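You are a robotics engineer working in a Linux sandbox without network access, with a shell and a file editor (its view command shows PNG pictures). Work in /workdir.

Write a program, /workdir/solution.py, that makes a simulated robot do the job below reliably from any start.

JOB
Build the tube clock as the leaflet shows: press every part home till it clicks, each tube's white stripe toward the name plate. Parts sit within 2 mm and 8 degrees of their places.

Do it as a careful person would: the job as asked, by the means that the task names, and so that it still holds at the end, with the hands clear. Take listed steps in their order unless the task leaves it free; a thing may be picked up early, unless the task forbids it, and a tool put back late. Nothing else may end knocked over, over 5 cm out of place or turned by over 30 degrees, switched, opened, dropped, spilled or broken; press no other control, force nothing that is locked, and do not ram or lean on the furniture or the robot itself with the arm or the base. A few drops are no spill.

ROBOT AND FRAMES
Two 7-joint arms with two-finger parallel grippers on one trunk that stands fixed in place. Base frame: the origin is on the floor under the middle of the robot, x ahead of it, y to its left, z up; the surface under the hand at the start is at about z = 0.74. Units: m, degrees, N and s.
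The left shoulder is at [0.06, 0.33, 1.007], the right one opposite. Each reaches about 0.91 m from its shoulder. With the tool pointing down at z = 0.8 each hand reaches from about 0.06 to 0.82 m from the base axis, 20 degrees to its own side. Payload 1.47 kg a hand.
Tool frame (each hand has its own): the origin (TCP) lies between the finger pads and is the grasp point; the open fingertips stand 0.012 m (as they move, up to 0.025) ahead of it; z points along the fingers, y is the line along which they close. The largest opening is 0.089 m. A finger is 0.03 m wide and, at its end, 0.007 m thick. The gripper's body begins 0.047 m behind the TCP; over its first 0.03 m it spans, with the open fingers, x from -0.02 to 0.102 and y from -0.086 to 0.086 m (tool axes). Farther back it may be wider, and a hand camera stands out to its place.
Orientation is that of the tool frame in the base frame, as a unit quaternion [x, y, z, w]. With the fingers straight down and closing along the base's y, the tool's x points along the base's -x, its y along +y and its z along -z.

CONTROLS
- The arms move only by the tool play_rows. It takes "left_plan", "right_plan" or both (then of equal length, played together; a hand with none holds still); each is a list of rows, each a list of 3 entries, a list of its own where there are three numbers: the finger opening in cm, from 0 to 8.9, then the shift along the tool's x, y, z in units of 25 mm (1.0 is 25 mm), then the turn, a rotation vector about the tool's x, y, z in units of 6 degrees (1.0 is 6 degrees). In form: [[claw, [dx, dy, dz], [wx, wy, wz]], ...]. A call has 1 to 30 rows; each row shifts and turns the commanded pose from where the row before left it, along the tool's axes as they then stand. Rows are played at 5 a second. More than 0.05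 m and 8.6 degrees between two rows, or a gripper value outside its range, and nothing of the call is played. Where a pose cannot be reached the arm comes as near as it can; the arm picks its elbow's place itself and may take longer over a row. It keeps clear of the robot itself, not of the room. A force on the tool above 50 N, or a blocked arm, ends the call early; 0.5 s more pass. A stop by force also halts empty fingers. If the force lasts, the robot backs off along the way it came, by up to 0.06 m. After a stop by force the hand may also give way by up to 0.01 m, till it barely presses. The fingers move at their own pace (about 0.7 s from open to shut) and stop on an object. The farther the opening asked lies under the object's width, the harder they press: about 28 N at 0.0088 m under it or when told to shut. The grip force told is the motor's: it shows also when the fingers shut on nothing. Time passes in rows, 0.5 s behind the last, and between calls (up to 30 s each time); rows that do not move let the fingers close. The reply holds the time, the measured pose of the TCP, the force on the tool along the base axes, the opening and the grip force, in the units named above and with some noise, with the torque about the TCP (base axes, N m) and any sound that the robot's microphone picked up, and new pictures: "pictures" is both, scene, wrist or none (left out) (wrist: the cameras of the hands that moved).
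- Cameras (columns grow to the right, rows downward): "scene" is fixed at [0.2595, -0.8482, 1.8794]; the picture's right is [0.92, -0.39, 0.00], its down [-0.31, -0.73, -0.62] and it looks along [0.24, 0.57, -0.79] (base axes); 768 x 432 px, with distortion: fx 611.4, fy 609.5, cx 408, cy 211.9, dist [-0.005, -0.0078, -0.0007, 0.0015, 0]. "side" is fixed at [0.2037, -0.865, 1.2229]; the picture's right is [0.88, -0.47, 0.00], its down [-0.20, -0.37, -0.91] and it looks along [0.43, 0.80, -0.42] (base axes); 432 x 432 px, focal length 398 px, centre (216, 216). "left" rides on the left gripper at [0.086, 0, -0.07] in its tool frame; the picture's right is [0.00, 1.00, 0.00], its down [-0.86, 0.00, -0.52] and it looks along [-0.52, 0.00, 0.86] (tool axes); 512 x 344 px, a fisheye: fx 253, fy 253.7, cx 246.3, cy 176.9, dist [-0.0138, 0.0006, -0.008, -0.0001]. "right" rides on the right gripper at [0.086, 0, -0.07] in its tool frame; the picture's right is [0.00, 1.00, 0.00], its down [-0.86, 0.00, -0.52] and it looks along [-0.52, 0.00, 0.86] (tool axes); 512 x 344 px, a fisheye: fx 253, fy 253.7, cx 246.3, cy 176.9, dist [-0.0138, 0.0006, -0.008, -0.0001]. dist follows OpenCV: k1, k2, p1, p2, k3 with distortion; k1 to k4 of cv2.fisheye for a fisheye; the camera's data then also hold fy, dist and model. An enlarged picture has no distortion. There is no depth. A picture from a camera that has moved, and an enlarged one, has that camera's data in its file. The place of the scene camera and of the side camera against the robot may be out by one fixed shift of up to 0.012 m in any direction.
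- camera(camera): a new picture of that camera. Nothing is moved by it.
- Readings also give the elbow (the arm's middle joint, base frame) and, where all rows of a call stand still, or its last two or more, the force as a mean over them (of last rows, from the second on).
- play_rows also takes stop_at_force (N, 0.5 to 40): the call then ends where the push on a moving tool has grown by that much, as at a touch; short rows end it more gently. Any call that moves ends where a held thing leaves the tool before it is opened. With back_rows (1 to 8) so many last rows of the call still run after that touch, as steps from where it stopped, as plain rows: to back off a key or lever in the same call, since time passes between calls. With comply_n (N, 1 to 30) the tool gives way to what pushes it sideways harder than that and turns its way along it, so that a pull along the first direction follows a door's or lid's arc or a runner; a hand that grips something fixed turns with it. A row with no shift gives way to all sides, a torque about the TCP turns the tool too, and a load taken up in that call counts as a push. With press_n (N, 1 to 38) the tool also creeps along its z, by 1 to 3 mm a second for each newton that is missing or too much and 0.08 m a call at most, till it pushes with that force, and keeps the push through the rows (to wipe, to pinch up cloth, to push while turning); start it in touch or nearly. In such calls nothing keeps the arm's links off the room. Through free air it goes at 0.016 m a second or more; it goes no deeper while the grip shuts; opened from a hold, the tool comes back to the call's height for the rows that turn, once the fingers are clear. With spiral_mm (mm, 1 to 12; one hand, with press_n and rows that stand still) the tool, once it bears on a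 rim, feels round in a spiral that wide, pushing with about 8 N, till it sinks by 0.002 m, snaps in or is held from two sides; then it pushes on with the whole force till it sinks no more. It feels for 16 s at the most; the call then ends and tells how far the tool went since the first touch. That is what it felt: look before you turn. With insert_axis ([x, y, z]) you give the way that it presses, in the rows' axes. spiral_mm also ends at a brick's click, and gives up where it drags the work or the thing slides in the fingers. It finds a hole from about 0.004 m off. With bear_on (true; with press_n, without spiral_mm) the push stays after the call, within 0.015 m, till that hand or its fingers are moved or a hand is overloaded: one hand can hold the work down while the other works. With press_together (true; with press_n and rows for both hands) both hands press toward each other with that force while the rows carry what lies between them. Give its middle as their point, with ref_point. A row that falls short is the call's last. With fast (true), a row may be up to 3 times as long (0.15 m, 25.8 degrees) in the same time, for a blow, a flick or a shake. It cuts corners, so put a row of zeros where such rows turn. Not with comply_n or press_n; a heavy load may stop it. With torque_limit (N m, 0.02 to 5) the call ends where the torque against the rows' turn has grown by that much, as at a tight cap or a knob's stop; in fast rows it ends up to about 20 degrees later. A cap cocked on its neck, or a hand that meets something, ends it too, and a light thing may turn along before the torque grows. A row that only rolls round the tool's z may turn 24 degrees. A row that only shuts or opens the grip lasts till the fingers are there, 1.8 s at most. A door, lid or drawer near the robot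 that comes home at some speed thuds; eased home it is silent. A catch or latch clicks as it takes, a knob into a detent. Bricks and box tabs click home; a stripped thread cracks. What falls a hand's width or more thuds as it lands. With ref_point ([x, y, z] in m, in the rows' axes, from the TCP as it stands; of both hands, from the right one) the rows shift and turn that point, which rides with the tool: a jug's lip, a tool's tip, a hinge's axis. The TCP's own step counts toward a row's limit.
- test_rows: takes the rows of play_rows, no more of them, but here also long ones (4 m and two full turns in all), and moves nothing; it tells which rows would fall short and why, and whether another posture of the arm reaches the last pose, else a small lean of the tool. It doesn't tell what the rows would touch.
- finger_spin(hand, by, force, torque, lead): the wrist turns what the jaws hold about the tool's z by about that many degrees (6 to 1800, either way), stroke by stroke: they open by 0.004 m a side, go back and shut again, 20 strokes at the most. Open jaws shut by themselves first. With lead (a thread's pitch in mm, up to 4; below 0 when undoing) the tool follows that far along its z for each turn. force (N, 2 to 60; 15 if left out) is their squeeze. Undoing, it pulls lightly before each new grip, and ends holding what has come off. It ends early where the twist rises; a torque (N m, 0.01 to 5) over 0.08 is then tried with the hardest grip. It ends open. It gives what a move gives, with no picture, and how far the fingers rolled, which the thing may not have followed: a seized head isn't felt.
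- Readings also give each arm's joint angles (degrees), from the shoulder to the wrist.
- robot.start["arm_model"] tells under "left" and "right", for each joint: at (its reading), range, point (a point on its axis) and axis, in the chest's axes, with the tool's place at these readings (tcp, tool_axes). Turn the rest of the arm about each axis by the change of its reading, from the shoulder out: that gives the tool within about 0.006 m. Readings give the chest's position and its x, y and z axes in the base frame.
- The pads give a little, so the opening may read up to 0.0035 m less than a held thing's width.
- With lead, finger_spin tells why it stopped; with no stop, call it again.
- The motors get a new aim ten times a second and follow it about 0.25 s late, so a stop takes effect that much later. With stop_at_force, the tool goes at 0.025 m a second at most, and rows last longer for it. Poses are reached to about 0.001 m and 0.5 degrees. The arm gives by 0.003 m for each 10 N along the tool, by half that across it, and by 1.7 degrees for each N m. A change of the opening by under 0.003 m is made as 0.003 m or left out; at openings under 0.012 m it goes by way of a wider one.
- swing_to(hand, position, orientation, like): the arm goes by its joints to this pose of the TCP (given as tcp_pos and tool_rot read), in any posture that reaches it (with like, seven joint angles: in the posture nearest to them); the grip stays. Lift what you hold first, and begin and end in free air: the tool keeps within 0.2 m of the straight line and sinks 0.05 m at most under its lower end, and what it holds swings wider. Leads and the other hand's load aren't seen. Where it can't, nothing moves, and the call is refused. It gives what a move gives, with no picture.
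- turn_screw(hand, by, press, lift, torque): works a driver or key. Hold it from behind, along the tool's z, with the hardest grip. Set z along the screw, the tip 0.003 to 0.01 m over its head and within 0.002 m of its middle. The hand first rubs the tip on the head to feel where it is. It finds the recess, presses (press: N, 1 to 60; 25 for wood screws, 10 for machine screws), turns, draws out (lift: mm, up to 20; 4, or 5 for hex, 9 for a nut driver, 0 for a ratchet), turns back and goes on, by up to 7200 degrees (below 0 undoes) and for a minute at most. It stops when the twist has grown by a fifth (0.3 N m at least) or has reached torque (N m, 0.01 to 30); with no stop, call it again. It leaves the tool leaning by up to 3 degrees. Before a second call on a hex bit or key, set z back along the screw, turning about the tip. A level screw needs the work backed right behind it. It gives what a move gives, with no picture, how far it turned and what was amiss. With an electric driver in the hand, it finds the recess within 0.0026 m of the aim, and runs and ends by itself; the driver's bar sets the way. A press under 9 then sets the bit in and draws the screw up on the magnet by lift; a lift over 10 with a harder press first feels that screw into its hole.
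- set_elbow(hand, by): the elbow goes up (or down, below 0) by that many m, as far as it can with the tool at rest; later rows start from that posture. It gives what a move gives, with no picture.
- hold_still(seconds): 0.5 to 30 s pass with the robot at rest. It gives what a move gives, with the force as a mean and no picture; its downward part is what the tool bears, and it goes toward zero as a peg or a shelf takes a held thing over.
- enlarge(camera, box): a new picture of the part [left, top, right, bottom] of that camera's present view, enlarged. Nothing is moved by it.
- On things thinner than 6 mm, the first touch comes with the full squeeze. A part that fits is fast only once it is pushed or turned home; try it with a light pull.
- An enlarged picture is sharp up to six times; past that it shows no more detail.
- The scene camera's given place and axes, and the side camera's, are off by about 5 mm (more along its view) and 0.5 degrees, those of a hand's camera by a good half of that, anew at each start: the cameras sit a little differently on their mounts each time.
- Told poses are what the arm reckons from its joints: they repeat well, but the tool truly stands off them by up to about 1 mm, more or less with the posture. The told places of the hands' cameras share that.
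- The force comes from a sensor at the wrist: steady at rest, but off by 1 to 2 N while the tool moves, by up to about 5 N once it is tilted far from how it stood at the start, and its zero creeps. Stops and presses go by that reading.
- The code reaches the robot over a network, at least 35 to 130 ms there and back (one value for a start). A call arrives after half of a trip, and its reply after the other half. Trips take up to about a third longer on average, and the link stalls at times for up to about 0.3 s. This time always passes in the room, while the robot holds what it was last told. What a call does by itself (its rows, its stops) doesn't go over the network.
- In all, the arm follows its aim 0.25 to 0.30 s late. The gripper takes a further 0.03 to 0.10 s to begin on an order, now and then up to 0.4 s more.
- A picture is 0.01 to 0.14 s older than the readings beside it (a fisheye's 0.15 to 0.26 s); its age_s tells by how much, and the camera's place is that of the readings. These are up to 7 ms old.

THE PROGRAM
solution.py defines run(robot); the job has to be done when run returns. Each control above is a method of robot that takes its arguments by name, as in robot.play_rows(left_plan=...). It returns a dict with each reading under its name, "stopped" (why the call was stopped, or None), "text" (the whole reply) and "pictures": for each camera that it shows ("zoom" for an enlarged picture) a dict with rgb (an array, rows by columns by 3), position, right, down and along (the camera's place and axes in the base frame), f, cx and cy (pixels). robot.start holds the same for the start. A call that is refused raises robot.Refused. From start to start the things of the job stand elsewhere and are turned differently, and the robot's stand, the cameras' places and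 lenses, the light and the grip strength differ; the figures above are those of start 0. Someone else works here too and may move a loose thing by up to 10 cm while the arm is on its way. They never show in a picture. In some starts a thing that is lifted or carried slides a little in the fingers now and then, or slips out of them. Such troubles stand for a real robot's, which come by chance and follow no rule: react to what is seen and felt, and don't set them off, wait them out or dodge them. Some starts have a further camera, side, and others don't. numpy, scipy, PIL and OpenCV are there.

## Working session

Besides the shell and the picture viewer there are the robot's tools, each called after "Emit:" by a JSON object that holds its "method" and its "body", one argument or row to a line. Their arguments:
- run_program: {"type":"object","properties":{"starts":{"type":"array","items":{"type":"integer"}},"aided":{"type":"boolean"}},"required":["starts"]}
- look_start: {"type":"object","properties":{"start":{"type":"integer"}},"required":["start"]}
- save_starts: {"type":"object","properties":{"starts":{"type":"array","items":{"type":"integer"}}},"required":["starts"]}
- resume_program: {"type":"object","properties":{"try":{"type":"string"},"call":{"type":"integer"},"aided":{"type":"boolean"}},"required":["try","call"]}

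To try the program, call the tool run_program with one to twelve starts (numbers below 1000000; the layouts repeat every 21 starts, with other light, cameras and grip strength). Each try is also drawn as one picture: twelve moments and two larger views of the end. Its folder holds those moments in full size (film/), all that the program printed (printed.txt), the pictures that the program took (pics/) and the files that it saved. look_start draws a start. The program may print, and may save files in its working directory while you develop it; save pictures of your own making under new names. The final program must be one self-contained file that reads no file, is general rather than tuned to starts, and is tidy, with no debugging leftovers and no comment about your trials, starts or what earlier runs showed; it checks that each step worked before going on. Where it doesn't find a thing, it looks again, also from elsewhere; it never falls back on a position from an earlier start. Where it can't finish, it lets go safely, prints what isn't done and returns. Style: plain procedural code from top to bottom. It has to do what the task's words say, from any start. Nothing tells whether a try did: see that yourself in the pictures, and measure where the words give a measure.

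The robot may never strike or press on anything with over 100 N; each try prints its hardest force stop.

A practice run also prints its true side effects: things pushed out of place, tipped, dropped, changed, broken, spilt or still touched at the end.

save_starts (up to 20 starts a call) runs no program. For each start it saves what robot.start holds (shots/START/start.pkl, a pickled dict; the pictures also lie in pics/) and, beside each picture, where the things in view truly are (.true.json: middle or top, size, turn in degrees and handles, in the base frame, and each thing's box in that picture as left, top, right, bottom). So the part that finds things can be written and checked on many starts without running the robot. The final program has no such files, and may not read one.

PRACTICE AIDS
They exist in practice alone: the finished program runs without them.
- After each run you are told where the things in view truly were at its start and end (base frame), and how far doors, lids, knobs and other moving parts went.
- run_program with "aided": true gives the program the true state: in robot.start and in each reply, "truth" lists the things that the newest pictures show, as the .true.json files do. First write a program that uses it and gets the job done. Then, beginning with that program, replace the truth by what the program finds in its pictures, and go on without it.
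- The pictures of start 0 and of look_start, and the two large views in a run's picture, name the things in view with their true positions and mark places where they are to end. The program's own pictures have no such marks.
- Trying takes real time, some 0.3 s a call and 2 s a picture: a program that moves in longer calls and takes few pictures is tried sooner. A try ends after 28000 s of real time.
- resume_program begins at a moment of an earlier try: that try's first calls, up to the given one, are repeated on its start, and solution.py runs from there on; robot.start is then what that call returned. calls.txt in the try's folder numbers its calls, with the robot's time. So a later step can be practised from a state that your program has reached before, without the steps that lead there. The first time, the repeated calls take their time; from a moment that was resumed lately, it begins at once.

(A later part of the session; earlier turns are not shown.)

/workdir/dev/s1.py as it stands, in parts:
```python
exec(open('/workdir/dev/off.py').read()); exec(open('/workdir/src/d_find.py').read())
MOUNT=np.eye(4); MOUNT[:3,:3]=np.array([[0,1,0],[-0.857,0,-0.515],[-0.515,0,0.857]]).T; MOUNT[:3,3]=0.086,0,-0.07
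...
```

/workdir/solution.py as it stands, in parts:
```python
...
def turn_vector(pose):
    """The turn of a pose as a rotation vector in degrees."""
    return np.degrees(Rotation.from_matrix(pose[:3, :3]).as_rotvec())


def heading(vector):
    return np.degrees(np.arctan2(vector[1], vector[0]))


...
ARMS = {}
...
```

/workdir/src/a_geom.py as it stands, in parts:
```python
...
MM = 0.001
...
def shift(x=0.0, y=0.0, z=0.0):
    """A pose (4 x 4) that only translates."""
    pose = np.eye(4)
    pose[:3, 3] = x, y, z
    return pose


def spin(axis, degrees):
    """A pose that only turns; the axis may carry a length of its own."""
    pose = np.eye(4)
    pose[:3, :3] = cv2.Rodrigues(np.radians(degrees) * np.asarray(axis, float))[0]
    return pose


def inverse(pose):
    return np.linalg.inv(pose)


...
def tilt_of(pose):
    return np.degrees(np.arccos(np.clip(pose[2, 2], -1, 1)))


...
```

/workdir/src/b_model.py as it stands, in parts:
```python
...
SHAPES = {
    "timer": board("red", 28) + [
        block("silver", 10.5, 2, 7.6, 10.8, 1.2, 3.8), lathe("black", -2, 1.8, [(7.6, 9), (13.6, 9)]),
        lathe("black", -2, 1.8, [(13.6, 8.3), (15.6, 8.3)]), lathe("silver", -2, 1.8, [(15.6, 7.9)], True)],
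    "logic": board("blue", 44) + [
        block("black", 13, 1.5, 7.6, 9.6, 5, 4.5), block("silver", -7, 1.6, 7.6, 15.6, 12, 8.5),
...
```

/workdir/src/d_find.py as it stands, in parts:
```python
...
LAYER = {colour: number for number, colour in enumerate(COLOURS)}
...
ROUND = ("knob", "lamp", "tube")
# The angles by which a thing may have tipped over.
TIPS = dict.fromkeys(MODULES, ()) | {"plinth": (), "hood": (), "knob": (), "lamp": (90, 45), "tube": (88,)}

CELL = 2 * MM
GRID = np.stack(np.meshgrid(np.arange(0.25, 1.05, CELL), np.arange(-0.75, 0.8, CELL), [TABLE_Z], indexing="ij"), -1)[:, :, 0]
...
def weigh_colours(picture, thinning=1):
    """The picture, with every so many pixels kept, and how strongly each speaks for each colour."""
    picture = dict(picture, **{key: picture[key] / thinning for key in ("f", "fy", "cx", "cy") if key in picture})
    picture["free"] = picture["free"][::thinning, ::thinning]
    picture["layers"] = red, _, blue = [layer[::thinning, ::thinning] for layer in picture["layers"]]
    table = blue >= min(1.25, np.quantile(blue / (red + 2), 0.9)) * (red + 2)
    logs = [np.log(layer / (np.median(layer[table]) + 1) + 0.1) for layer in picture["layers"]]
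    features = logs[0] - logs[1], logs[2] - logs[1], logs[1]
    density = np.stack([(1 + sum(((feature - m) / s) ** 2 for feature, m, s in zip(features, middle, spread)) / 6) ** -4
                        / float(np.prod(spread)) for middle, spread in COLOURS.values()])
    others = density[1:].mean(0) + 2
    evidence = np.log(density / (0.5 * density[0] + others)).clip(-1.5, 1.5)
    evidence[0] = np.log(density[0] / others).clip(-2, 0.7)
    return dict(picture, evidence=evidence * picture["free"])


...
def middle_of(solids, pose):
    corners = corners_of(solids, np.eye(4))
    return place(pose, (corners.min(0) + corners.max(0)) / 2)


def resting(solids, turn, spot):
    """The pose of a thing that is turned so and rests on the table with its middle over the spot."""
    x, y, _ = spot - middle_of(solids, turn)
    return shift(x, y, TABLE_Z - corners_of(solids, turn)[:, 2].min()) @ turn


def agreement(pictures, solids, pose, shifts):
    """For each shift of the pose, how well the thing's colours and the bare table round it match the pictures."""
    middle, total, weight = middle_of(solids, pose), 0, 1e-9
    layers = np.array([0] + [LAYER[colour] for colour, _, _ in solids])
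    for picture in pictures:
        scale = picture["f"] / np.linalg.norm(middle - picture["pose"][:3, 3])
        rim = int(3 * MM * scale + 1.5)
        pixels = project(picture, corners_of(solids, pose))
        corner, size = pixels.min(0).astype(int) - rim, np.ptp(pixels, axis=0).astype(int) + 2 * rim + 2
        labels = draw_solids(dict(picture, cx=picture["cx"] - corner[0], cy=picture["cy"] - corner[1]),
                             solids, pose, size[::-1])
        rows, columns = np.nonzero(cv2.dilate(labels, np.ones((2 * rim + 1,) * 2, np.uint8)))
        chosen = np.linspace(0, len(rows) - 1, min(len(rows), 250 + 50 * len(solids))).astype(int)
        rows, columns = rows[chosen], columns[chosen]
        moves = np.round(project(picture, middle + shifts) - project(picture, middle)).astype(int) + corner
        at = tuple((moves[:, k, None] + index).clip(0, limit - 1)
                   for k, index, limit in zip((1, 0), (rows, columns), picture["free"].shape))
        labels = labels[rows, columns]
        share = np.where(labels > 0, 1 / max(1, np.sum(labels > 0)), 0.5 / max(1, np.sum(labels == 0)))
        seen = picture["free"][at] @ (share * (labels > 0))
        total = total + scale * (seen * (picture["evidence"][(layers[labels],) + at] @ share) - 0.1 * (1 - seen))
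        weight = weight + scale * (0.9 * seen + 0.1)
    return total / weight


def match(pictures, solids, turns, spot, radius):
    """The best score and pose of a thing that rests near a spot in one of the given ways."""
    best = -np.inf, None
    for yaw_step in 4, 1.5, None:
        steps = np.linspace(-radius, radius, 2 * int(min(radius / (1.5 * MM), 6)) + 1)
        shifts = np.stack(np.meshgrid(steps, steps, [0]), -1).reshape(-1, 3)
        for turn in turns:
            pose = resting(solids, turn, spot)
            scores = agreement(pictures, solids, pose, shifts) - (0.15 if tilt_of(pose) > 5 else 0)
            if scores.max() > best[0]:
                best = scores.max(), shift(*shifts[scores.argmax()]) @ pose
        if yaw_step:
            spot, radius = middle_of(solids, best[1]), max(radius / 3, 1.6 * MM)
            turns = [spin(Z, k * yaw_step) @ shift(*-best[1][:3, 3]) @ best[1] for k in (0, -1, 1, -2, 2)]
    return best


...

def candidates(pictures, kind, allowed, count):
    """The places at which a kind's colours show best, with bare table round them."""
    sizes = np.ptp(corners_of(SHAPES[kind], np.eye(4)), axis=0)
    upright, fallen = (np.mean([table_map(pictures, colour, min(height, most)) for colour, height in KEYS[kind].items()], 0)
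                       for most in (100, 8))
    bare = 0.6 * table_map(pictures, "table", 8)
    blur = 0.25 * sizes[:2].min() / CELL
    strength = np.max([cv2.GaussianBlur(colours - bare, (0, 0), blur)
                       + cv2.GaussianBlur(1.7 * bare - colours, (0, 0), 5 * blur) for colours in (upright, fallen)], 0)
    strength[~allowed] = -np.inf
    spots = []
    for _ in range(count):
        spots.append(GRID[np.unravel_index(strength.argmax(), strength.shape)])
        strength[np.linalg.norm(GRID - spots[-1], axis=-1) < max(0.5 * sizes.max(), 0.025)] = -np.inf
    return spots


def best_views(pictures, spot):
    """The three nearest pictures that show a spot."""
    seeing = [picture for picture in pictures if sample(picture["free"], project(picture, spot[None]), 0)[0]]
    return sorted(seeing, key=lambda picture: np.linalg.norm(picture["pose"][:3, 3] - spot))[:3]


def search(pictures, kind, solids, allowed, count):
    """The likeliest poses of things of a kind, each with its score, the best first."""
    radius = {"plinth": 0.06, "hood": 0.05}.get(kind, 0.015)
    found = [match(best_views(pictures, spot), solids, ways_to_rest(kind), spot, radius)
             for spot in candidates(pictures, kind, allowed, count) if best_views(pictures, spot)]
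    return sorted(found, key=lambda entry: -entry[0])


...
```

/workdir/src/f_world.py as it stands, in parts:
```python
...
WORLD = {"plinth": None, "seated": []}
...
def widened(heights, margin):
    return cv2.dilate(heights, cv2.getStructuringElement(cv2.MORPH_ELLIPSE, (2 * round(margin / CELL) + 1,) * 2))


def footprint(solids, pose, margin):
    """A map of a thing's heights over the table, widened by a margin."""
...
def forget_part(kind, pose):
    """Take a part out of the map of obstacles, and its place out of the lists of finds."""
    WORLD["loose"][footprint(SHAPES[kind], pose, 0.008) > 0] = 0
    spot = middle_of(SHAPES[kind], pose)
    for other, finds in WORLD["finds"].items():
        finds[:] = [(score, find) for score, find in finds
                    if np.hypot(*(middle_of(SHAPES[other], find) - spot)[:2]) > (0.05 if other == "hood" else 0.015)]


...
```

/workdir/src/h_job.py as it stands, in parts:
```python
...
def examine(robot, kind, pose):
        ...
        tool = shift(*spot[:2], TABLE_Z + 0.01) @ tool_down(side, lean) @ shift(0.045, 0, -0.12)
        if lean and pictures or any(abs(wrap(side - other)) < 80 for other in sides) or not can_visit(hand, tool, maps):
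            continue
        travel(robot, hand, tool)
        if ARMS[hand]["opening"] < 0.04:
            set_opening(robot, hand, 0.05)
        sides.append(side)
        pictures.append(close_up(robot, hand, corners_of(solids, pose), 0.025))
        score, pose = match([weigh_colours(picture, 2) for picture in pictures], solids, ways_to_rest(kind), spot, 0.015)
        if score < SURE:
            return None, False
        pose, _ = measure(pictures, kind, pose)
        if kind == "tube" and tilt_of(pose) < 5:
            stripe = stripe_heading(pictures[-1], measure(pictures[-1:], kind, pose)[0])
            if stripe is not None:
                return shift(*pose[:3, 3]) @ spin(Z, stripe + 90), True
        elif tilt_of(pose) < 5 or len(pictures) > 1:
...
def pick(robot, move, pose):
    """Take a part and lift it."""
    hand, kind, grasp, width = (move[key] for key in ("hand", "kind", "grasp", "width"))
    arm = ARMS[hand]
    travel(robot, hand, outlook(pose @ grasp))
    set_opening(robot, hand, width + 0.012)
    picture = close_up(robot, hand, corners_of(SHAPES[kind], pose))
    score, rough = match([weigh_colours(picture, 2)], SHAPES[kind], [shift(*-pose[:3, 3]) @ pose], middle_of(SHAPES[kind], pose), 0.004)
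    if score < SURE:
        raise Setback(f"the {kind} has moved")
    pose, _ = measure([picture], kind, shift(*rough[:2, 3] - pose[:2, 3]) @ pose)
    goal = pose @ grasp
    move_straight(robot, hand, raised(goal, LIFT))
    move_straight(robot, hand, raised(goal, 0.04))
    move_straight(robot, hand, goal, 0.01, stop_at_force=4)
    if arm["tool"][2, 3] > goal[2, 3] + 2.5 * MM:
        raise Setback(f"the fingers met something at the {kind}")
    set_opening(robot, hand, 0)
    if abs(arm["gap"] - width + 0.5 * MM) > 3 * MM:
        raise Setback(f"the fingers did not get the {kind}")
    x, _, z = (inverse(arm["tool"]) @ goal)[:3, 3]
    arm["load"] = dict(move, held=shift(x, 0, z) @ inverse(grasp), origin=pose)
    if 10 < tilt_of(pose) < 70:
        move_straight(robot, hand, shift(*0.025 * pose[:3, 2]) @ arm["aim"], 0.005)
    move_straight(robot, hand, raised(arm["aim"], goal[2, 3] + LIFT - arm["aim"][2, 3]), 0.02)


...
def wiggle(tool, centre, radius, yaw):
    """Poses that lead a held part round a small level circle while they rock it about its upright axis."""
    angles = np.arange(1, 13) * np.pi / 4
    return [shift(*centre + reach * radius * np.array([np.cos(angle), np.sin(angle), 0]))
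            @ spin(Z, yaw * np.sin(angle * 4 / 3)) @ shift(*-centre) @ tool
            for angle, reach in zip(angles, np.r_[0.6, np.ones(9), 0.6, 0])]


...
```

View /workdir/v/a.png

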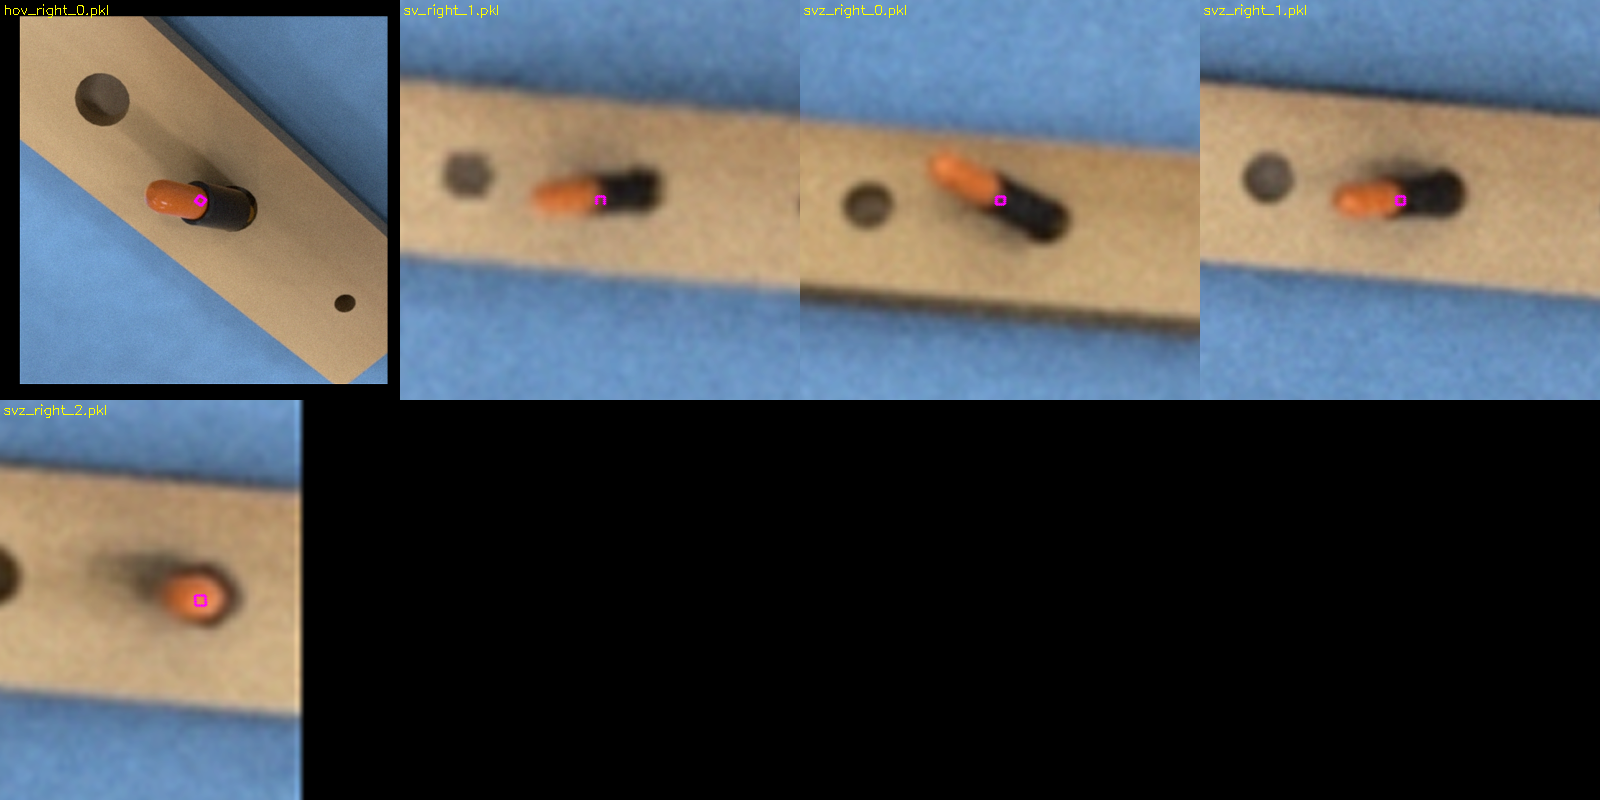

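```bash
cd /workdir; python3 - <<'E'
s=open('src/d_find.py').read()
old=s[s.index('def match('):s.index('def candidates(')]
new='''def match(pictures, solids, poses, radius):
    """The best score and pose of a thing that is within a radius, and a few degrees of yaw, of one of the poses."""
    best = -np.inf, None
    for yaw_step in 4, 1.5, 0:
        steps = np.linspace(-radius, radius, 2 * int(min(radius / (1.5 * MM), 6)) + 1)
        shifts = np.stack(np.meshgrid(steps, steps, [0]), -1).reshape(-1, 3)
        for pose in poses:
            scores = agreement(pictures, solids, pose, shifts) - (0.15 if tilt_of(pose) > 5 else 0)
            if scores.max() > best[0]:
                best = scores.max(), shift(*shifts[scores.argmax()]) @ pose
        radius = max(radius / 3, 1.6 * MM)
        poses = [turned_about(middle_of(solids, best[1]), k * yaw_step) @ best[1] for k in (0, -1, 1, -2, 2)]
    return best


def ways_to_rest(kind, spot):
    """The poses in which a thing may be found at a spot: upright, or fallen over."""
    return [shift(z=height * MM) @ resting(SHAPES[kind], spin(Z, yaw) @ spin(Y if kind in ROUND else X, tip), spot)
            for tip, height in [(0, 0)] + TIPS.get(kind, [])
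            for yaw in ([0] if kind in ROUND and tip % 180 == 0 else range(0, 360, 15))]


'''
s=s.replace(old,new)
s=s.replace("match(best_views(pictures, spot), solids, ways_to_rest(kind), spot, radius)","match(best_views(pictures, spot), solids, ways_to_rest(kind, spot), radius)")
s=s.replace(s[s.index('# The angles by which'):s.index('CELL = 2')],'''# The angles by which a thing may have tipped over, each with how far (mm) it is then off the table.
TIPS = {"lamp": [(90, 0), (45, 7)], "tube": [(88, 0)]}

''')
s=s.replace('''    return dict(picture, evidence=evidence * picture["free"])''','''    ground = np.maximum(evidence[0], evidence[LAYER["wood"]].clip(-2, 0.4))
    return dict(picture, evidence=np.r_[evidence, [ground]] * picture["free"])''')
s=s.replace("layers = np.array([0] + [LAYER","layers = np.array([-1] + [LAYER").replace("and the bare table round it match","and the bare table or wood round it match")
open('src/d_find.py','w').write(s)
s=open('src/a_geom.py').read()
s=s.replace('''def inverse(pose):''','''def turned_about(point, yaw):
    """A turn about the upright through a point."""
    return shift(*point) @ spin(Z, yaw) @ shift(*-point)


def inverse(pose):''')
open('src/a_geom.py','w').write(s)
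s=open('src/h_job.py').read()
s=s.replace("solids, ways_to_rest(kind), spot, 0.015)","solids, ways_to_rest(kind, spot), 0.015)")
s=s.replace("SHAPES[kind], [shift(*-pose[:3, 3]) @ pose], middle_of(SHAPES[kind], pose), 0.004)","SHAPES[kind], [pose], 0.004)")
s=s.replace("shift(*rough[:2, 3] - pose[:2, 3]) @ pose)","shift(*middle_of(SHAPES[kind], rough) - middle_of(SHAPES[kind], pose)) @ pose)")
s=s.replace('''    return [shift(*centre + reach * radius * np.array([np.cos(angle), np.sin(angle), 0]))
            @ spin(Z, yaw * np.sin(angle * 4 / 3)) @ shift(*-centre) @ tool
            for angle, reach in zip(angles, np.r_[0.6, np.ones(9), 0.6, 0])]''','''    return [shift(reach * np.cos(angle), reach * np.sin(angle)) @ turned_about(centre, yaw * np.sin(angle * 4 / 3)) @ tool
            for angle, reach in zip(angles, radius * np.r_[0.6, np.ones(9), 0.6, 0])]''')
open('src/h_job.py','w').write(s)
s=open('src/f_world.py').read()
s=s.replace('''    WORLD["loose"][footprint(SHAPES[kind], pose, 0.008) > 0] = 0
''','''    under = footprint(SHAPES[kind], pose, 0.006)
    blobs = cv2.connectedComponents((WORLD["loose"] > 0).astype(np.uint8))[1]
    WORLD["loose"][np.isin(blobs, blobs[under > 0]) & (widened(under, 0.014) > 0)] = 0
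''')
open('src/f_world.py','w').write(s)
E
sed -i 's/np.hypot(\*(middle_of(SHAPES\[k\],p)\[:2\]-t\[.centre.\]\[:2\]))<0.02\]\[0\]/&; print(middle_of(SHAPES[k],P),t["centre"],tilt_of(P))/' dev/p1.py
(python3 dev/p1.py a runs/010_start{36,22,27,39} > /tmp/o1 2>&1 &  python3 dev/s2.py runs/010_start{39,40,34,36} > /tmp/o2 2>&1; wait); cat /tmp/o1; grep "^ lamp\|^ knob\|^ buzz" /tmp/o2
```

```text
[0.69 0.22 0.75] [0.686, 0.222, 0.745] 90.0
start36: timer[l 0 w18] logic[r 10 w23 >0.57,-0.31][r 0 w17] buzzer[l 0 w16] power[l 0 w17] hood[r 0 w40] knob[r 20 w22] knob[r 5 w22] lamp[l 0 w11 >0.50,0.06][l 55 w11] lamp[r 5 w11] tube[l 0 w19] tube[l 0 w19] tube[l 0 w19] tube[r 20 w19] tube[r 0 w19] tube[r 0 w19]
start22: timer[l 20 w23 >0.56,0.28][l 0 w18] logic[l 0 w17] buzzer[l 15 w20 >0.45,0.11][l 0 w16] power[l 0 w17] hood[r 0 w40] knob[l 0 w22] knob[l 0 w22] lamp[l 0 w11] lamp[l 10 w11] tube[l 0 w19] tube[l 0 w19] tube[l 0 w19] tube[r 0 w19] tube[r 0 w19] tube[l 0 w19]
start27: timer[l 0 w18] logic[l 0 w17] buzzer[l 0 w16] power[l 0 w36 >0.53,0.48][l 0 w17] hood[r 0 w40] knob[l 10 w22] knob[r 20 w22] lamp[l 5 w11] lamp[l 0 w11] tube[l 20 w19] tube[l 0 w19] tube[l 0 w19] tube[l 0 w19] tube[r 10 w19] tube[r 0 w19]
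[ 0.67 -0.41  0.76] [0.67, -0.414, 0.764] 45.0
start39: timer[l 0 w18] logic[l 0 w17] buzzer[l 0 w16] power[r 0 w17] hood[r 0 w40] knob[l 5 w22] knob[r 5 w22] lamp[l 15 w11] lamp[r 0 w11] tube[l 0 w19] tube[r 0 w19] tube[r 5 w19] tube[r 0 w19] tube[l 5 w19] tube[r 0 w19]
 buzzer  1.4s 1/1  [-0.23 ok 5 y-1] (-0.54 power) (-0.67 knob)
 knob    0.6s 2/2  [0.69 ok 4] [0.53 ok 2] (0.42 power) (-0.18 buzzer)
 lamp    1.8s 2/2  [0.23 ok 2 t45] [-0.13 ok 1] (-1.03 tube) (-1.05 timer)
 buzzer  1.2s 1/1  [-0.41 ok 4 y1] (-0.65 knob) (-0.66 knob)
 knob    0.6s 2/2  [0.32 ok 7] (0.23 power) [0.06 ok 4] (-0.42 buzzer)
 lamp    1.4s 2/2  [-0.19 ok 3] (-0.41 timer) (-0.42 timer) [-0.42 ok 6]
 buzzer  1.3s 1/1  [-0.19 ok 3 y-5] (-0.62 knob) (-0.67 knob)
 knob    0.6s 2/2  [0.65 ok 2] [0.65 ok 2] (0.27 power) (-0.28 buzzer)
 lamp    1.4s 2/2  [-0.01 ok 4] [-0.21 ok 2] (-0.36 lamp) (-0.83 timer)
 buzzer  1.2s 1/1  (-0.51 power) [-0.53 ok 6 y11] (-0.63 knob)
 knob    0.6s 2/2  [0.51 ok 6] (0.29 power) [0.13 ok 4] (-0.54 buzzer)
 lamp    1.7s 2/2  [-0.02 ok 4] [-0.09 ok 6 t90] (-0.83 tube) (-0.96 tube)
```

View /workdir/v/a.png

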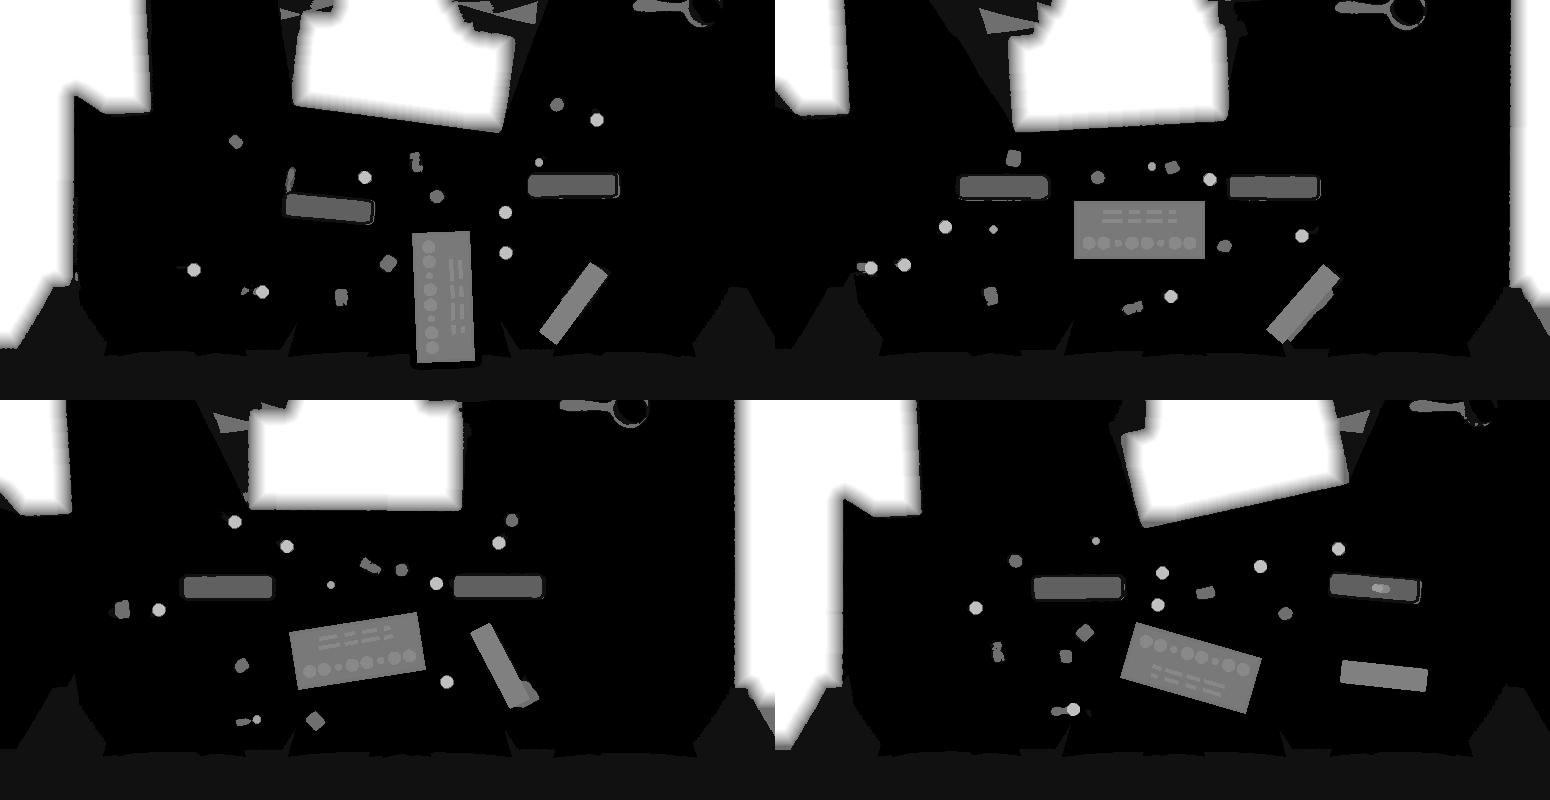

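```bash
cd /workdir; cat > dev/log.py <<'E'


import pickle, time as _time
np.set_printoptions(precision=2,suppress=True,linewidth=200)
_S={'n':0,'t':0,'f':None,'step':''}
def LOG(*a):
    if _S['f'] is None: _S['f']=open('log.txt','w')
    print('%6.1f'%_S['t'],*a,file=_S['f'],flush=True)
def six(T): return np.r_[T[:3,3]*1000,turn_vector(T)]
def _wrap(name):
    def deco(g):
        f=globals()[name]
        globals()[name]=lambda *a,**k: g(f,*a,**k)
    return deco
@_wrap('take_readings')
def _(f,r):
    _S['t']=r.get('time',_S['t']); return f(r)
def _keep(z,tag,**kw):
    _S['n']+=1; pickle.dump(dict({k:v for k,v in z.items() if k not in('layers','cells','evidence')},**kw),open('%03d_%s.pkl'%(_S['n'],tag),'wb'))
@_wrap('close_up')
def _(f,robot,hand,*a,**k):
    import sys
    who=sys._getframe(2).f_code.co_name
    z=f(robot,hand,*a,**k); A=ARMS[hand]
    _keep(z,who[:6]+'_'+_S['step'],tool=A['tool'],gap=A['gap'],load=A['load'],plinth=WORLD['plinth'],seated=list(WORLD['seated'])); return z
@_wrap('wide_view')
def _(f,robot,hand):
    z=f(robot,hand); _keep(z,'wide'); return z
@_wrap('search')
def _(f,pics,kind,*a):
    _S['quiet']=1; r=f(pics,kind,*a); _S['quiet']=0
    LOG(' search',kind,' '.join('%.2f(%.3f,%.3f%s)'%(s,*middle_of(SHAPES[kind],p)[:2],' t%.0f'%tilt_of(p) if tilt_of(p)>5 else '') for s,p in r)); return r
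@_wrap('match')
def _(f,*a):
    r=f(*a)
    if not _S.get('quiet'): LOG('  match %.2f #%d'%(r[0],_S['n']),r[1][:3,3]*1000,'yaw %.0f tilt %.0f'%(heading(r[1][:3,0]),tilt_of(r[1])))
    return r
@_wrap('fit_pose')
def _(f,pics,solids,pose,*a):
    r=f(pics,solids,pose,*a); LOG('  fit %.2f #%d'%(r[1],_S['n']),six(inverse(pose)@r[0]),six(r[2]) if len(a)>2 else ''); return r
@_wrap('stripe_heading')
def _(f,*a):
    r=f(*a); LOG('  stripe',r); return r
@_wrap('plan_move')
def _(f,kind,pose,*a):
    t=_time.process_time(); m=f(kind,pose,*a)
    LOG(' PLAN',kind,m['hand'],'slant %.0f w%.0f'%(180-tilt_of(pose@m['grasp']),m['width']*1000),'press' if m['pressing'] else 'relay %s'%m['target'][:2,3],'grasp',six(m['grasp'])[:3],'%.1fs'%(_time.process_time()-t)); return m
@_wrap('install')
def _(f,robot,kind,seat):
    _S['step']=kind; LOG('=====',kind,seat[0,3])
    try: return f(robot,kind,seat)
    except Exception as e: LOG('!!!!!',repr(e)); raise
@_wrap('push_in')
def _(f,robot,hand,home):
    _S['home']=home; _S['line']=''
    try: r=f(robot,hand,home)
    finally: _S['home']=None; LOG('  PUSH',_S['step'],hand[0],_S['line'])
    return r
@_wrap('play')
def _(f,robot,hand,poses,**o):
    r=f(robot,hand,poses,**o); A=ARMS[hand]
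    if _S.get('home') is not None and A['load']:
        e=(inverse(WORLD['plinth'])@A['tool']@A['load']['held']-inverse(WORLD['plinth'])@_S['home'])[:3,3]*1000
        _S['line']+=' %s%s:%.1f(%.1f,%.1f)%s%s'%('w' if 'comply_n' not in o else '',o.get('press_n'),e[2],e[0],e[1],r.get('heard') or '',' STOP '+r['stopped'] if r['stopped'] else '')
    elif r['stopped'] or r.get('heard'): LOG('  stop',r['stopped'],r.get('heard'),'z %.4f gap %.4f'%(A['tool'][2,3],A['gap']),r[hand+'_ft_force'])
    return r
@_wrap('pick')
def _(f,robot,m,pose):
    f(robot,m,pose); A=ARMS[m['hand']]; LOG('  picked gap %.1f'%(A['gap']*1000),six(A['load']['held']@m['grasp'])[:3])
E
cat > dev/build.sh <<'E'
#!/bin/bash
cd /workdir; cat src/[a-h]_*.py > solution.py; for f in "$@"; do cat dev/$f.py >> solution.py; done; python3 -c "import ast;ast.parse(open('/workdir/solution.py').read())" && python3 -m pyflakes solution.py 2>/dev/null | grep -v "redefinition"; wc -l solution.py
E
chmod +x dev/build.sh; dev/build.sh log
```

```text
1182 solution.py
```

Emit:
{"method": "run_program", "body": {
  "starts": [0,3,6,11]
}}

```text
start 0: the program ran to its end; ended at 1400 s after 908 calls; force stops 0; side effects: none; picture: runs/017_start0/film.png
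truly, at the start (base frame, m): clock plinth middle [0.509, -0.105, 0.76], turned 171.0 degrees; logic module middle [0.586, 0.33, 0.748], turned 147.0 degrees; timer module middle [0.495, 0.333, 0.748], turned -121.0 degrees; power module middle [0.576, 0.217, 0.75], turned 42.0 degrees; buzzer module middle [0.646, 0.057, 0.749], turned -125.0 degrees; smoked hood middle [0.537, -0.404, 0.753], turned 123.0 degrees; brass knob middle [0.805, 0.215, 0.748], turned 93.0 degrees; brass knob middle [0.577, 0.026, 0.748], turned -66.0 degrees; dot lamp middle [0.751, 0.018, 0.762], turned 46.0 degrees; dot lamp middle [0.695, -0.495, 0.762], turned 112.0 degrees; glow tube middle [0.747, 0.193, 0.771], turned 167.0 degrees; glow tube middle [0.6, 0.157, 0.771], turned 21.0 degrees; glow tube middle [0.724, -0.157, 0.771], turned 3.0 degrees; glow tube middle [0.777, -0.327, 0.771], turned -5.0 degrees; glow tube middle [0.748, -0.27, 0.771], turned -137.0 degrees; glow tube middle [0.602, -0.228, 0.771], turned 122.0 degrees
truly, at the end (base frame, m): clock plinth middle [0.508, -0.105, 0.76], turned 171.0 degrees; logic module middle [0.558, -0.139, 0.772], turned 171.0 degrees; timer module middle [0.514, -0.133, 0.772], turned 172.0 degrees; power module middle [0.475, -0.126, 0.773], turned 172.0 degrees; buzzer module middle [0.439, -0.121, 0.772], turned 171.0 degrees; smoked hood middle [0.518, -0.418, 0.753], turned 125.0 degrees; brass knob middle [0.805, 0.215, 0.748], turned 93.0 degrees; brass knob middle [0.577, 0.026, 0.748], turned -66.0 degrees; dot lamp middle [0.751, 0.018, 0.762], turned 46.0 degrees; dot lamp middle [0.695, -0.495, 0.762], turned 112.0 degrees; glow tube middle [0.747, 0.193, 0.771], turned 167.0 degrees; glow tube middle [0.6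, 0.157, 0.771], turned 21.0 degrees; glow tube middle [0.724, -0.157, 0.771], turned 3.0 degrees; glow tube middle [0.777, -0.327, 0.771], turned -5.0 degrees; glow tube middle [0.748, -0.27, 0.771], turned -137.0 degrees; glow tube middle [0.602, -0.228, 0.771], turned 122.0 degrees
Setback: the fingers did not get the logic
Setback: the hood did not click in
Setback: the plinth is not where it was
Setback: the plinth is not where it was
Setback: the plinth is not where it was
Setback: the plinth is not where it was
Setback: the plinth is not where it was
Setback: the plinth is not where it was
Setback: the plinth is not where it was
Setback: the plinth is not where it was
Setback: the plinth is not where it was
Setback: the plinth is not where it was
Not done: hood, knob, knob, lamp, lamp, tube, tube, tube, tube, tube, tube

start 3: the program ran to its end; ended at 970 s after 625 calls; force stops 0; side effects: none; picture: runs/017_start3/film.png
truly, at the start (base frame, m): clock plinth middle [0.464, 0.061, 0.76], turned -125.0 degrees; logic module middle [0.623, 0.422, 0.748], turned 106.0 degrees; timer module middle [0.474, 0.383, 0.748], turned 118.0 degrees; power module middle [0.443, 0.269, 0.75], turned -169.0 degrees; buzzer module middle [0.488, 0.329, 0.749], turned -84.0 degrees; smoked hood middle [0.505, -0.244, 0.753], turned 151.0 degrees; brass knob middle [0.801, 0.314, 0.748], turned -5.0 degrees; brass knob middle [0.663, -0.11, 0.748], turned 58.0 degrees; dot lamp middle [0.722, -0.016, 0.762], turned 143.0 degrees; dot lamp middle [0.6, -0.338, 0.762], turned -160.0 degrees; glow tube middle [0.673, 0.145, 0.771], turned -161.0 degrees; glow tube middle [0.735, 0.295, 0.771], turned -27.0 degrees; glow tube middle [0.59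, 0.287, 0.771], turned -48.0 degrees; glow tube middle [0.65, 0.03, 0.771], turned 125.0 degrees; glow tube middle [0.656, -0.025, 0.771], turned 108.0 degrees; glow tube middle [0.77, -0.253, 0.771], turned 24.0 degrees
truly, at the end (base frame, m): clock plinth middle [0.463, 0.062, 0.76], turned -125.0 degrees; logic module middle [0.515, 0.091, 0.772], turned -125.0 degrees; timer module middle [0.49, 0.055, 0.772], turned -124.0 degrees; power module middle [0.467, 0.022, 0.773], turned -125.0 degrees; buzzer module middle [0.446, -0.008, 0.772], turned -125.0 degrees; smoked hood middle [0.484, 0.047, 0.777], turned 55.0 degrees; brass knob middle [0.546, 0.135, 0.777], turned 48.0 degrees; brass knob middle [0.422, -0.042, 0.777], turned 53.0 degrees; dot lamp middle [0.416, 0.042, 0.786], turned -128.0 degrees; dot lamp middle [0.465, 0.112, 0.786], turned 165.0 degrees; glow tube middle [0.498, 0.16, 0.795], turned -124.0 degrees; glow tube middle [0.432, 0.065, 0.795], turned -125.0 degrees; glow tube middle [0.383, -0.006, 0.795], turned -123.0 degrees; glow tube middle [0.449, 0.089, 0.795], turned -125.0 degrees; glow tube middle [0.481, 0.135, 0.795], turned -124.0 degrees; glow tube middle [0.4, 0.019, 0.795], turned -125.0 degrees
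Setback: the fingers did not get the timer
The clock is built.

start 6: the program ran to its end; ended at 1271 s after 788 calls; force stops 0; side effects: none; picture: runs/017_start6/film.png
truly, at the start (base frame, m): clock plinth middle [0.547, 0.084, 0.76], turned -81.0 degrees; logic module middle [0.714, 0.057, 0.748], turned 57.0 degrees; timer module middle [0.41, 0.168, 0.748], turned -139.0 degrees; power module middle [0.632, 0.551, 0.75], turned 4.0 degrees; buzzer module middle [0.519, 0.315, 0.749], turned -142.0 degrees; smoked hood middle [0.517, -0.201, 0.753], turned -152.0 degrees; brass knob middle [0.708, -0.005, 0.748], turned 97.0 degrees; brass knob middle [0.807, -0.226, 0.748], turned -85.0 degrees; dot lamp middle [0.41, 0.285, 0.762], turned -70.0 degrees; dot lamp middle [0.679, 0.137, 0.762], turned -170.0 degrees; glow tube middle [0.805, 0.329, 0.771], turned -59.0 degrees; glow tube middle [0.629, 0.481, 0.771], turned 1.0 degrees; glow tube middle [0.756, 0.225, 0.771], turned 104.0 degrees; glow tube middle [0.485, -0.095, 0.771], turned -92.0 degrees; glow tube middle [0.763, -0.199, 0.771], turned 44.0 degrees; glow tube middle [0.682, -0.075, 0.771], turned 76.0 degrees
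truly, at the end (base frame, m): clock plinth middle [0.547, 0.084, 0.76], turned -81.0 degrees; logic module middle [0.564, 0.142, 0.772], turned -81.0 degrees; timer module middle [0.571, 0.098, 0.772], turned -80.0 degrees; power module middle [0.675, 0.525, 0.749], turned 170.0 degrees; buzzer module middle [0.583, 0.023, 0.772], turned -81.0 degrees; smoked hood middle [0.517, -0.201, 0.753], turned -152.0 degrees; brass knob middle [0.708, -0.005, 0.748], turned 97.0 degrees; brass knob middle [0.807, -0.226, 0.748], turned -85.0 degrees; dot lamp middle [0.41, 0.285, 0.762], turned -70.0 degrees; dot lamp middle [0.679, 0.137, 0.762], turned -170.0 degrees; glow tube middle [0.805, 0.329, 0.771], turned -59.0 degrees; glow tube middle [0.629, 0.481, 0.771], turned 1.0 degrees; glow tube middle [0.756, 0.225, 0.771], turned 104.0 degrees; glow tube middle [0.485, -0.095, 0.771], turned -92.0 degrees; glow tube middle [0.763, -0.199, 0.771], turned 44.0 degrees; glow tube middle [0.682, -0.075, 0.771], turned 76.0 degrees
Setback: the logic did not click in
Setback: the fingers did not get the buzzer
Setback: the fingers did not get the power
Setback: no power is where it was seen
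Setback: no power is where it was seen
Setback: no power is where it was seen
Setback: no power is where it was seen
Setback: no power is where it was seen
Setback: no power is where it was seen
Setback: no power is where it was seen
Setback: no power is where it was seen
Setback: no power is where it was seen
Not done: power, hood, knob, knob, lamp, lamp, tube, tube, tube, tube, tube, tube

start 11: the program ran to its end; ended at 1244 s after 864 calls; force stops 0; side effects: none; picture: runs/017_start11/film.png
truly, at the start (base frame, m): clock plinth middle [0.529, -0.078, 0.76], turned 54.0 degrees; logic module middle [0.445, 0.406, 0.748], turned -79.0 degrees; timer module middle [0.524, 0.187, 0.748], turned 138.0 degrees; power module middle [0.573, 0.332, 0.75], turned -44.0 degrees; buzzer module middle [0.747, 0.182, 0.749], turned -27.0 degrees; smoked hood middle [0.447, -0.372, 0.753], turned 12.0 degrees; brass knob middle [0.584, 0.132, 0.748], turned -121.0 degrees; brass knob middle [0.742, -0.017, 0.748], turned 11.0 degrees; dot lamp middle [0.756, 0.062, 0.762], turned 106.0 degrees; dot lamp middle [0.612, -0.313, 0.762], turned 76.0 degrees; glow tube middle [0.423, 0.222, 0.771], turned -131.0 degrees; glow tube middle [0.722, 0.275, 0.771], turned 177.0 degrees; glow tube middle [0.469, 0.145, 0.771], turned 103.0 degrees; glow tube middle [0.713, -0.153, 0.771], turned -14.0 degrees; glow tube middle [0.548, -0.269, 0.771], turned 57.0 degrees; glow tube middle [0.732, -0.221, 0.771], turned 167.0 degrees
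truly, at the end (base frame, m): clock plinth middle [0.529, -0.078, 0.76], turned 54.0 degrees; logic module middle [0.476, -0.106, 0.772], turned 54.0 degrees; timer module middle [0.502, -0.07, 0.772], turned 54.0 degrees; power module middle [0.525, -0.038, 0.773], turned 54.0 degrees; buzzer module middle [0.546, -0.009, 0.772], turned 55.0 degrees; smoked hood middle [0.506, -0.277, 0.753], turned 9.0 degrees; brass knob middle [0.584, 0.132, 0.748], turned -121.0 degrees; brass knob middle [0.742, -0.017, 0.748], turned 11.0 degrees; dot lamp middle [0.756, 0.062, 0.762], turned 106.0 degrees; dot lamp middle [0.612, -0.313, 0.762], turned 76.0 degrees; glow tube middle [0.423, 0.222, 0.771], turned -131.0 degrees; glow tube middle [0.722, 0.275, 0.771], turned 177.0 degrees; glow tube middle [0.469, 0.145, 0.771], turned 103.0 degrees; glow tube middle [0.713, -0.153, 0.771], turned -14.0 degrees; glow tube middle [0.544, -0.216, 0.75], turned -135.0 degrees; glow tube middle [0.732, -0.221, 0.771], turned 167.0 degrees
Setback: the fingers met something at the hood
Setback: the plinth is not where it was
Setback: the plinth is not where it was
Setback: the plinth is not where it was
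Setback: the plinth is not where it was
Setback: the plinth is not where it was
Setback: the plinth is not where it was
Setback: the plinth is not where it was
Setback: the plinth is not where it was
Setback: the plinth is not where it was
Setback: the plinth is not where it was
Setback: the plinth is not where it was
Not done: hood, knob, knob, lamp, lamp, tube, tube, tube, tube, tube, tube
```

```bash
cd /workdir; grep -v "search\|match\|  fit" runs/017_start3/log.txt | cut -c1-190
```

```text
  89.3 ===== timer -0.01
 111.0  PLAN timer left slant 0 w18 press grasp [-2.   1.8 34. ] 0.1s
 125.4 !!!!! Setback('the fingers did not get the timer')
 164.5 ===== timer -0.01
 188.6  PLAN timer left slant 0 w18 press grasp [-2.   1.8 34. ] 0.1s
 204.6   picked gap 18.1 [-0.17  0.    0.3 ]
 228.9   PUSH timer l  8:5.3(-0.1,1.2) w8:4.9(-0.5,1.1) 14:2.8(-0.5,1.0) w14:-0.5(-0.7,1.1)snap 2:-0.4(-0.7,1.1)
 231.8 ===== logic -0.054
 239.1  PLAN logic left slant 0 w17 press grasp [-7.    1.6  33.99] 0.1s
 256.4   picked gap 17.3 [-0.04  0.    0.21]
 277.3   PUSH logic l  8:5.5(-0.2,0.9) w8:5.0(-0.4,0.9) 14:-0.0(-0.4,0.9)snap 2:0.1(-0.4,0.9)
 280.2 ===== buzzer 0.066
 287.7  PLAN buzzer left slant 0 w16 press grasp [ 0.    2.   33.93] 0.1s
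 303.2   picked gap 15.9 [ 0.38  0.   -0.03]
 326.5   PUSH buzzer l  8:6.1(0.2,0.7) w8:5.6(-0.2,0.6) 14:5.6(-0.3,0.8) w14:-0.2(-0.6,0.9)snap 2:-0.1(-0.7,0.9)
 329.4 ===== power 0.03
 336.6  PLAN power left slant 0 w17 press grasp [-6.    1.5  34.19] 0.2s
 353.6   picked gap 16.7 [ 0.27  0.   -0.29]
 375.1   PUSH power l  8:5.7(-0.2,1.2) w8:5.3(0.4,1.3) 14:5.2(0.4,1.3) w14:-0.1(0.8,1.1)snap 2:-0.0(0.8,1.1)
 378.0 ===== hood 0.0
 385.6  PLAN hood right slant 0 w40 press grasp [ 0.    0.   34.39] 0.1s
 402.1   picked gap 40.0 [0.05 0.   0.51]
 434.7   PUSH hood r  8:4.6(-0.9,0.0) w8:4.0(-0.8,-0.1) 14:3.8(-0.9,-0.3) w14:3.6(-1.2,-0.2) 20:3.2(-1.5,0.0) w20:3.1(-1.7,0.1) 26:2.8(-1.9,0.1) w26:2.6(-2.3,-0.1) 2:0.6(0.7,-0.7)
 447.0   PUSH hood r  8:1.7(0.5,-0.2) 14:0.1(0.5,-0.2) 20:-0.6(0.6,-0.1) 26:-1.1(0.8,-0.3)snap 2:-1.1(1.2,-0.3)
 449.9 ===== knob -0.108
 461.1  PLAN knob left slant 15 w22 press grasp [ 6.1  -1.63 30.29] 0.5s
 479.9   picked gap 21.6 [ 0.54 -0.   -0.05]
 497.7   PUSH knob l  8:0.5(0.5,1.0) 14:0.4(0.4,1.0) 20:-0.9(0.6,0.9)snap 2:-0.9(0.6,0.3)
 500.8 ===== knob 0.108
 510.7  PLAN knob right slant 0 w22 press grasp [-0.    0.   27.38] 0.5s
 526.5   picked gap 21.9 [0.63 0.   0.02]
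 546.4   PUSH knob r  8:4.7(0.4,-0.3) w8:0.8(-0.1,-0.2) 14:0.7(-0.1,-0.2) 20:-2.0(-0.2,-0.3)snap 2:-2.2(-0.3,-0.4)
 549.5 ===== lamp -0.043000000000000003
 557.2  PLAN lamp right slant 0 w11 press grasp [-0.   -0.   34.25] 1.8s
 575.0   picked gap 10.8 [ 0.22  0.   -0.55]
 592.7   PUSH lamp r  8:1.3(1.0,-0.2) 14:0.8(0.5,-0.2) 20:-0.2(0.5,-0.3)snap 2:-0.2(0.6,-0.2)
 595.5 ===== lamp 0.043000000000000003
 603.4  PLAN lamp right slant 15 w11 press grasp [ 5.95  3.43 37.74] 1.7s
 621.5   picked gap 10.8 [-0.02  0.    0.06]
 639.5   PUSH lamp r  8:0.6(-1.3,-0.8) 14:0.5(-1.3,-0.8) 20:-0.2(-1.2,-1.3)snap 2:-0.2(-1.1,-1.3)
 642.3 ===== tube -0.101
 651.8   stripe None
 659.0   stripe None
 665.6   stripe 108.90666168878737
 665.6  PLAN tube left slant 0 w19 press grasp [ 0.   0.  53.4] 0.3s
 684.9   picked gap 18.4 [ 0.36  0.   -0.  ]
 702.1   PUSH tube l  8:1.0(0.1,1.3) 14:0.9(0.2,1.4) 20:-0.0(0.6,1.3)snap 2:0.1(0.6,0.2)
 705.0 ===== tube -0.07100000000000001
 716.0   stripe None
 725.9   stripe None
 732.6   stripe 17.54436499968447
 732.6  PLAN tube right slant 0 w19 press grasp [-0.  -0.  53.4] 0.3s
 750.4   picked gap 18.4 [ 0.06  0.   -0.2 ]
 768.6   PUSH tube r  8:1.4(-0.7,-0.2) 14:1.3(-0.8,-0.1) 20:0.1(-0.7,-0.6)snap 2:0.1(-0.9,-0.6)
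 771.4 ===== tube -0.015
 782.6   stripe None
 789.8   stripe 34.633358175851676
 789.8  PLAN tube left slant 0 w19 press grasp [ 0.   0.  53.4] 0.3s
 806.9   picked gap 18.9 [ 0.01  0.   -0.  ]
 827.4   PUSH tube l  8:1.2(-0.4,1.3) 14:1.1(-0.3,1.8) 20:0.2(-0.3,1.6)snap 2:0.2(-0.4,1.5)
 830.3 ===== tube 0.015
 837.1   stripe -118.07083096172619
 837.1  PLAN tube left slant 0 w19 press grasp [ 0.   0.  53.4] 0.3s
 851.5   picked gap 18.9 [0.07 0.   0.2 ]
 872.0   PUSH tube l  8:6.9(0.1,0.6) w8:1.1(-1.8,0.7) 14:1.0(-1.7,0.8) 20:-0.1(-2.2,1.0)snap 2:-0.1(-2.2,1.0)
 874.8 ===== tube 0.07100000000000001
 886.4   stripe -65.96079201338692
 886.4  PLAN tube right slant 10 w19 press grasp [ 6.54 -0.   55.76] 0.4s
 903.6   picked gap 18.4 [-0.03 -0.   -0.66]
 920.8   PUSH tube r  8:1.9(0.9,-0.6) 14:0.1(1.0,-0.7)snap 2:0.1(1.1,-0.6)
 923.7 ===== tube 0.101
 933.0   stripe -139.82287985269983
 933.0  PLAN tube left slant 0 w19 press grasp [ 0.   0.  53.4] 0.3s
 947.5   picked gap 18.4 [ 0.03  0.   -0.4 ]
 963.9   PUSH tube l  8:1.3(-1.5,1.2) 14:0.7(-1.4,1.4) 20:-0.3(-1.4,0.9)snap 2:-0.2(-1.7,-0.8)
```

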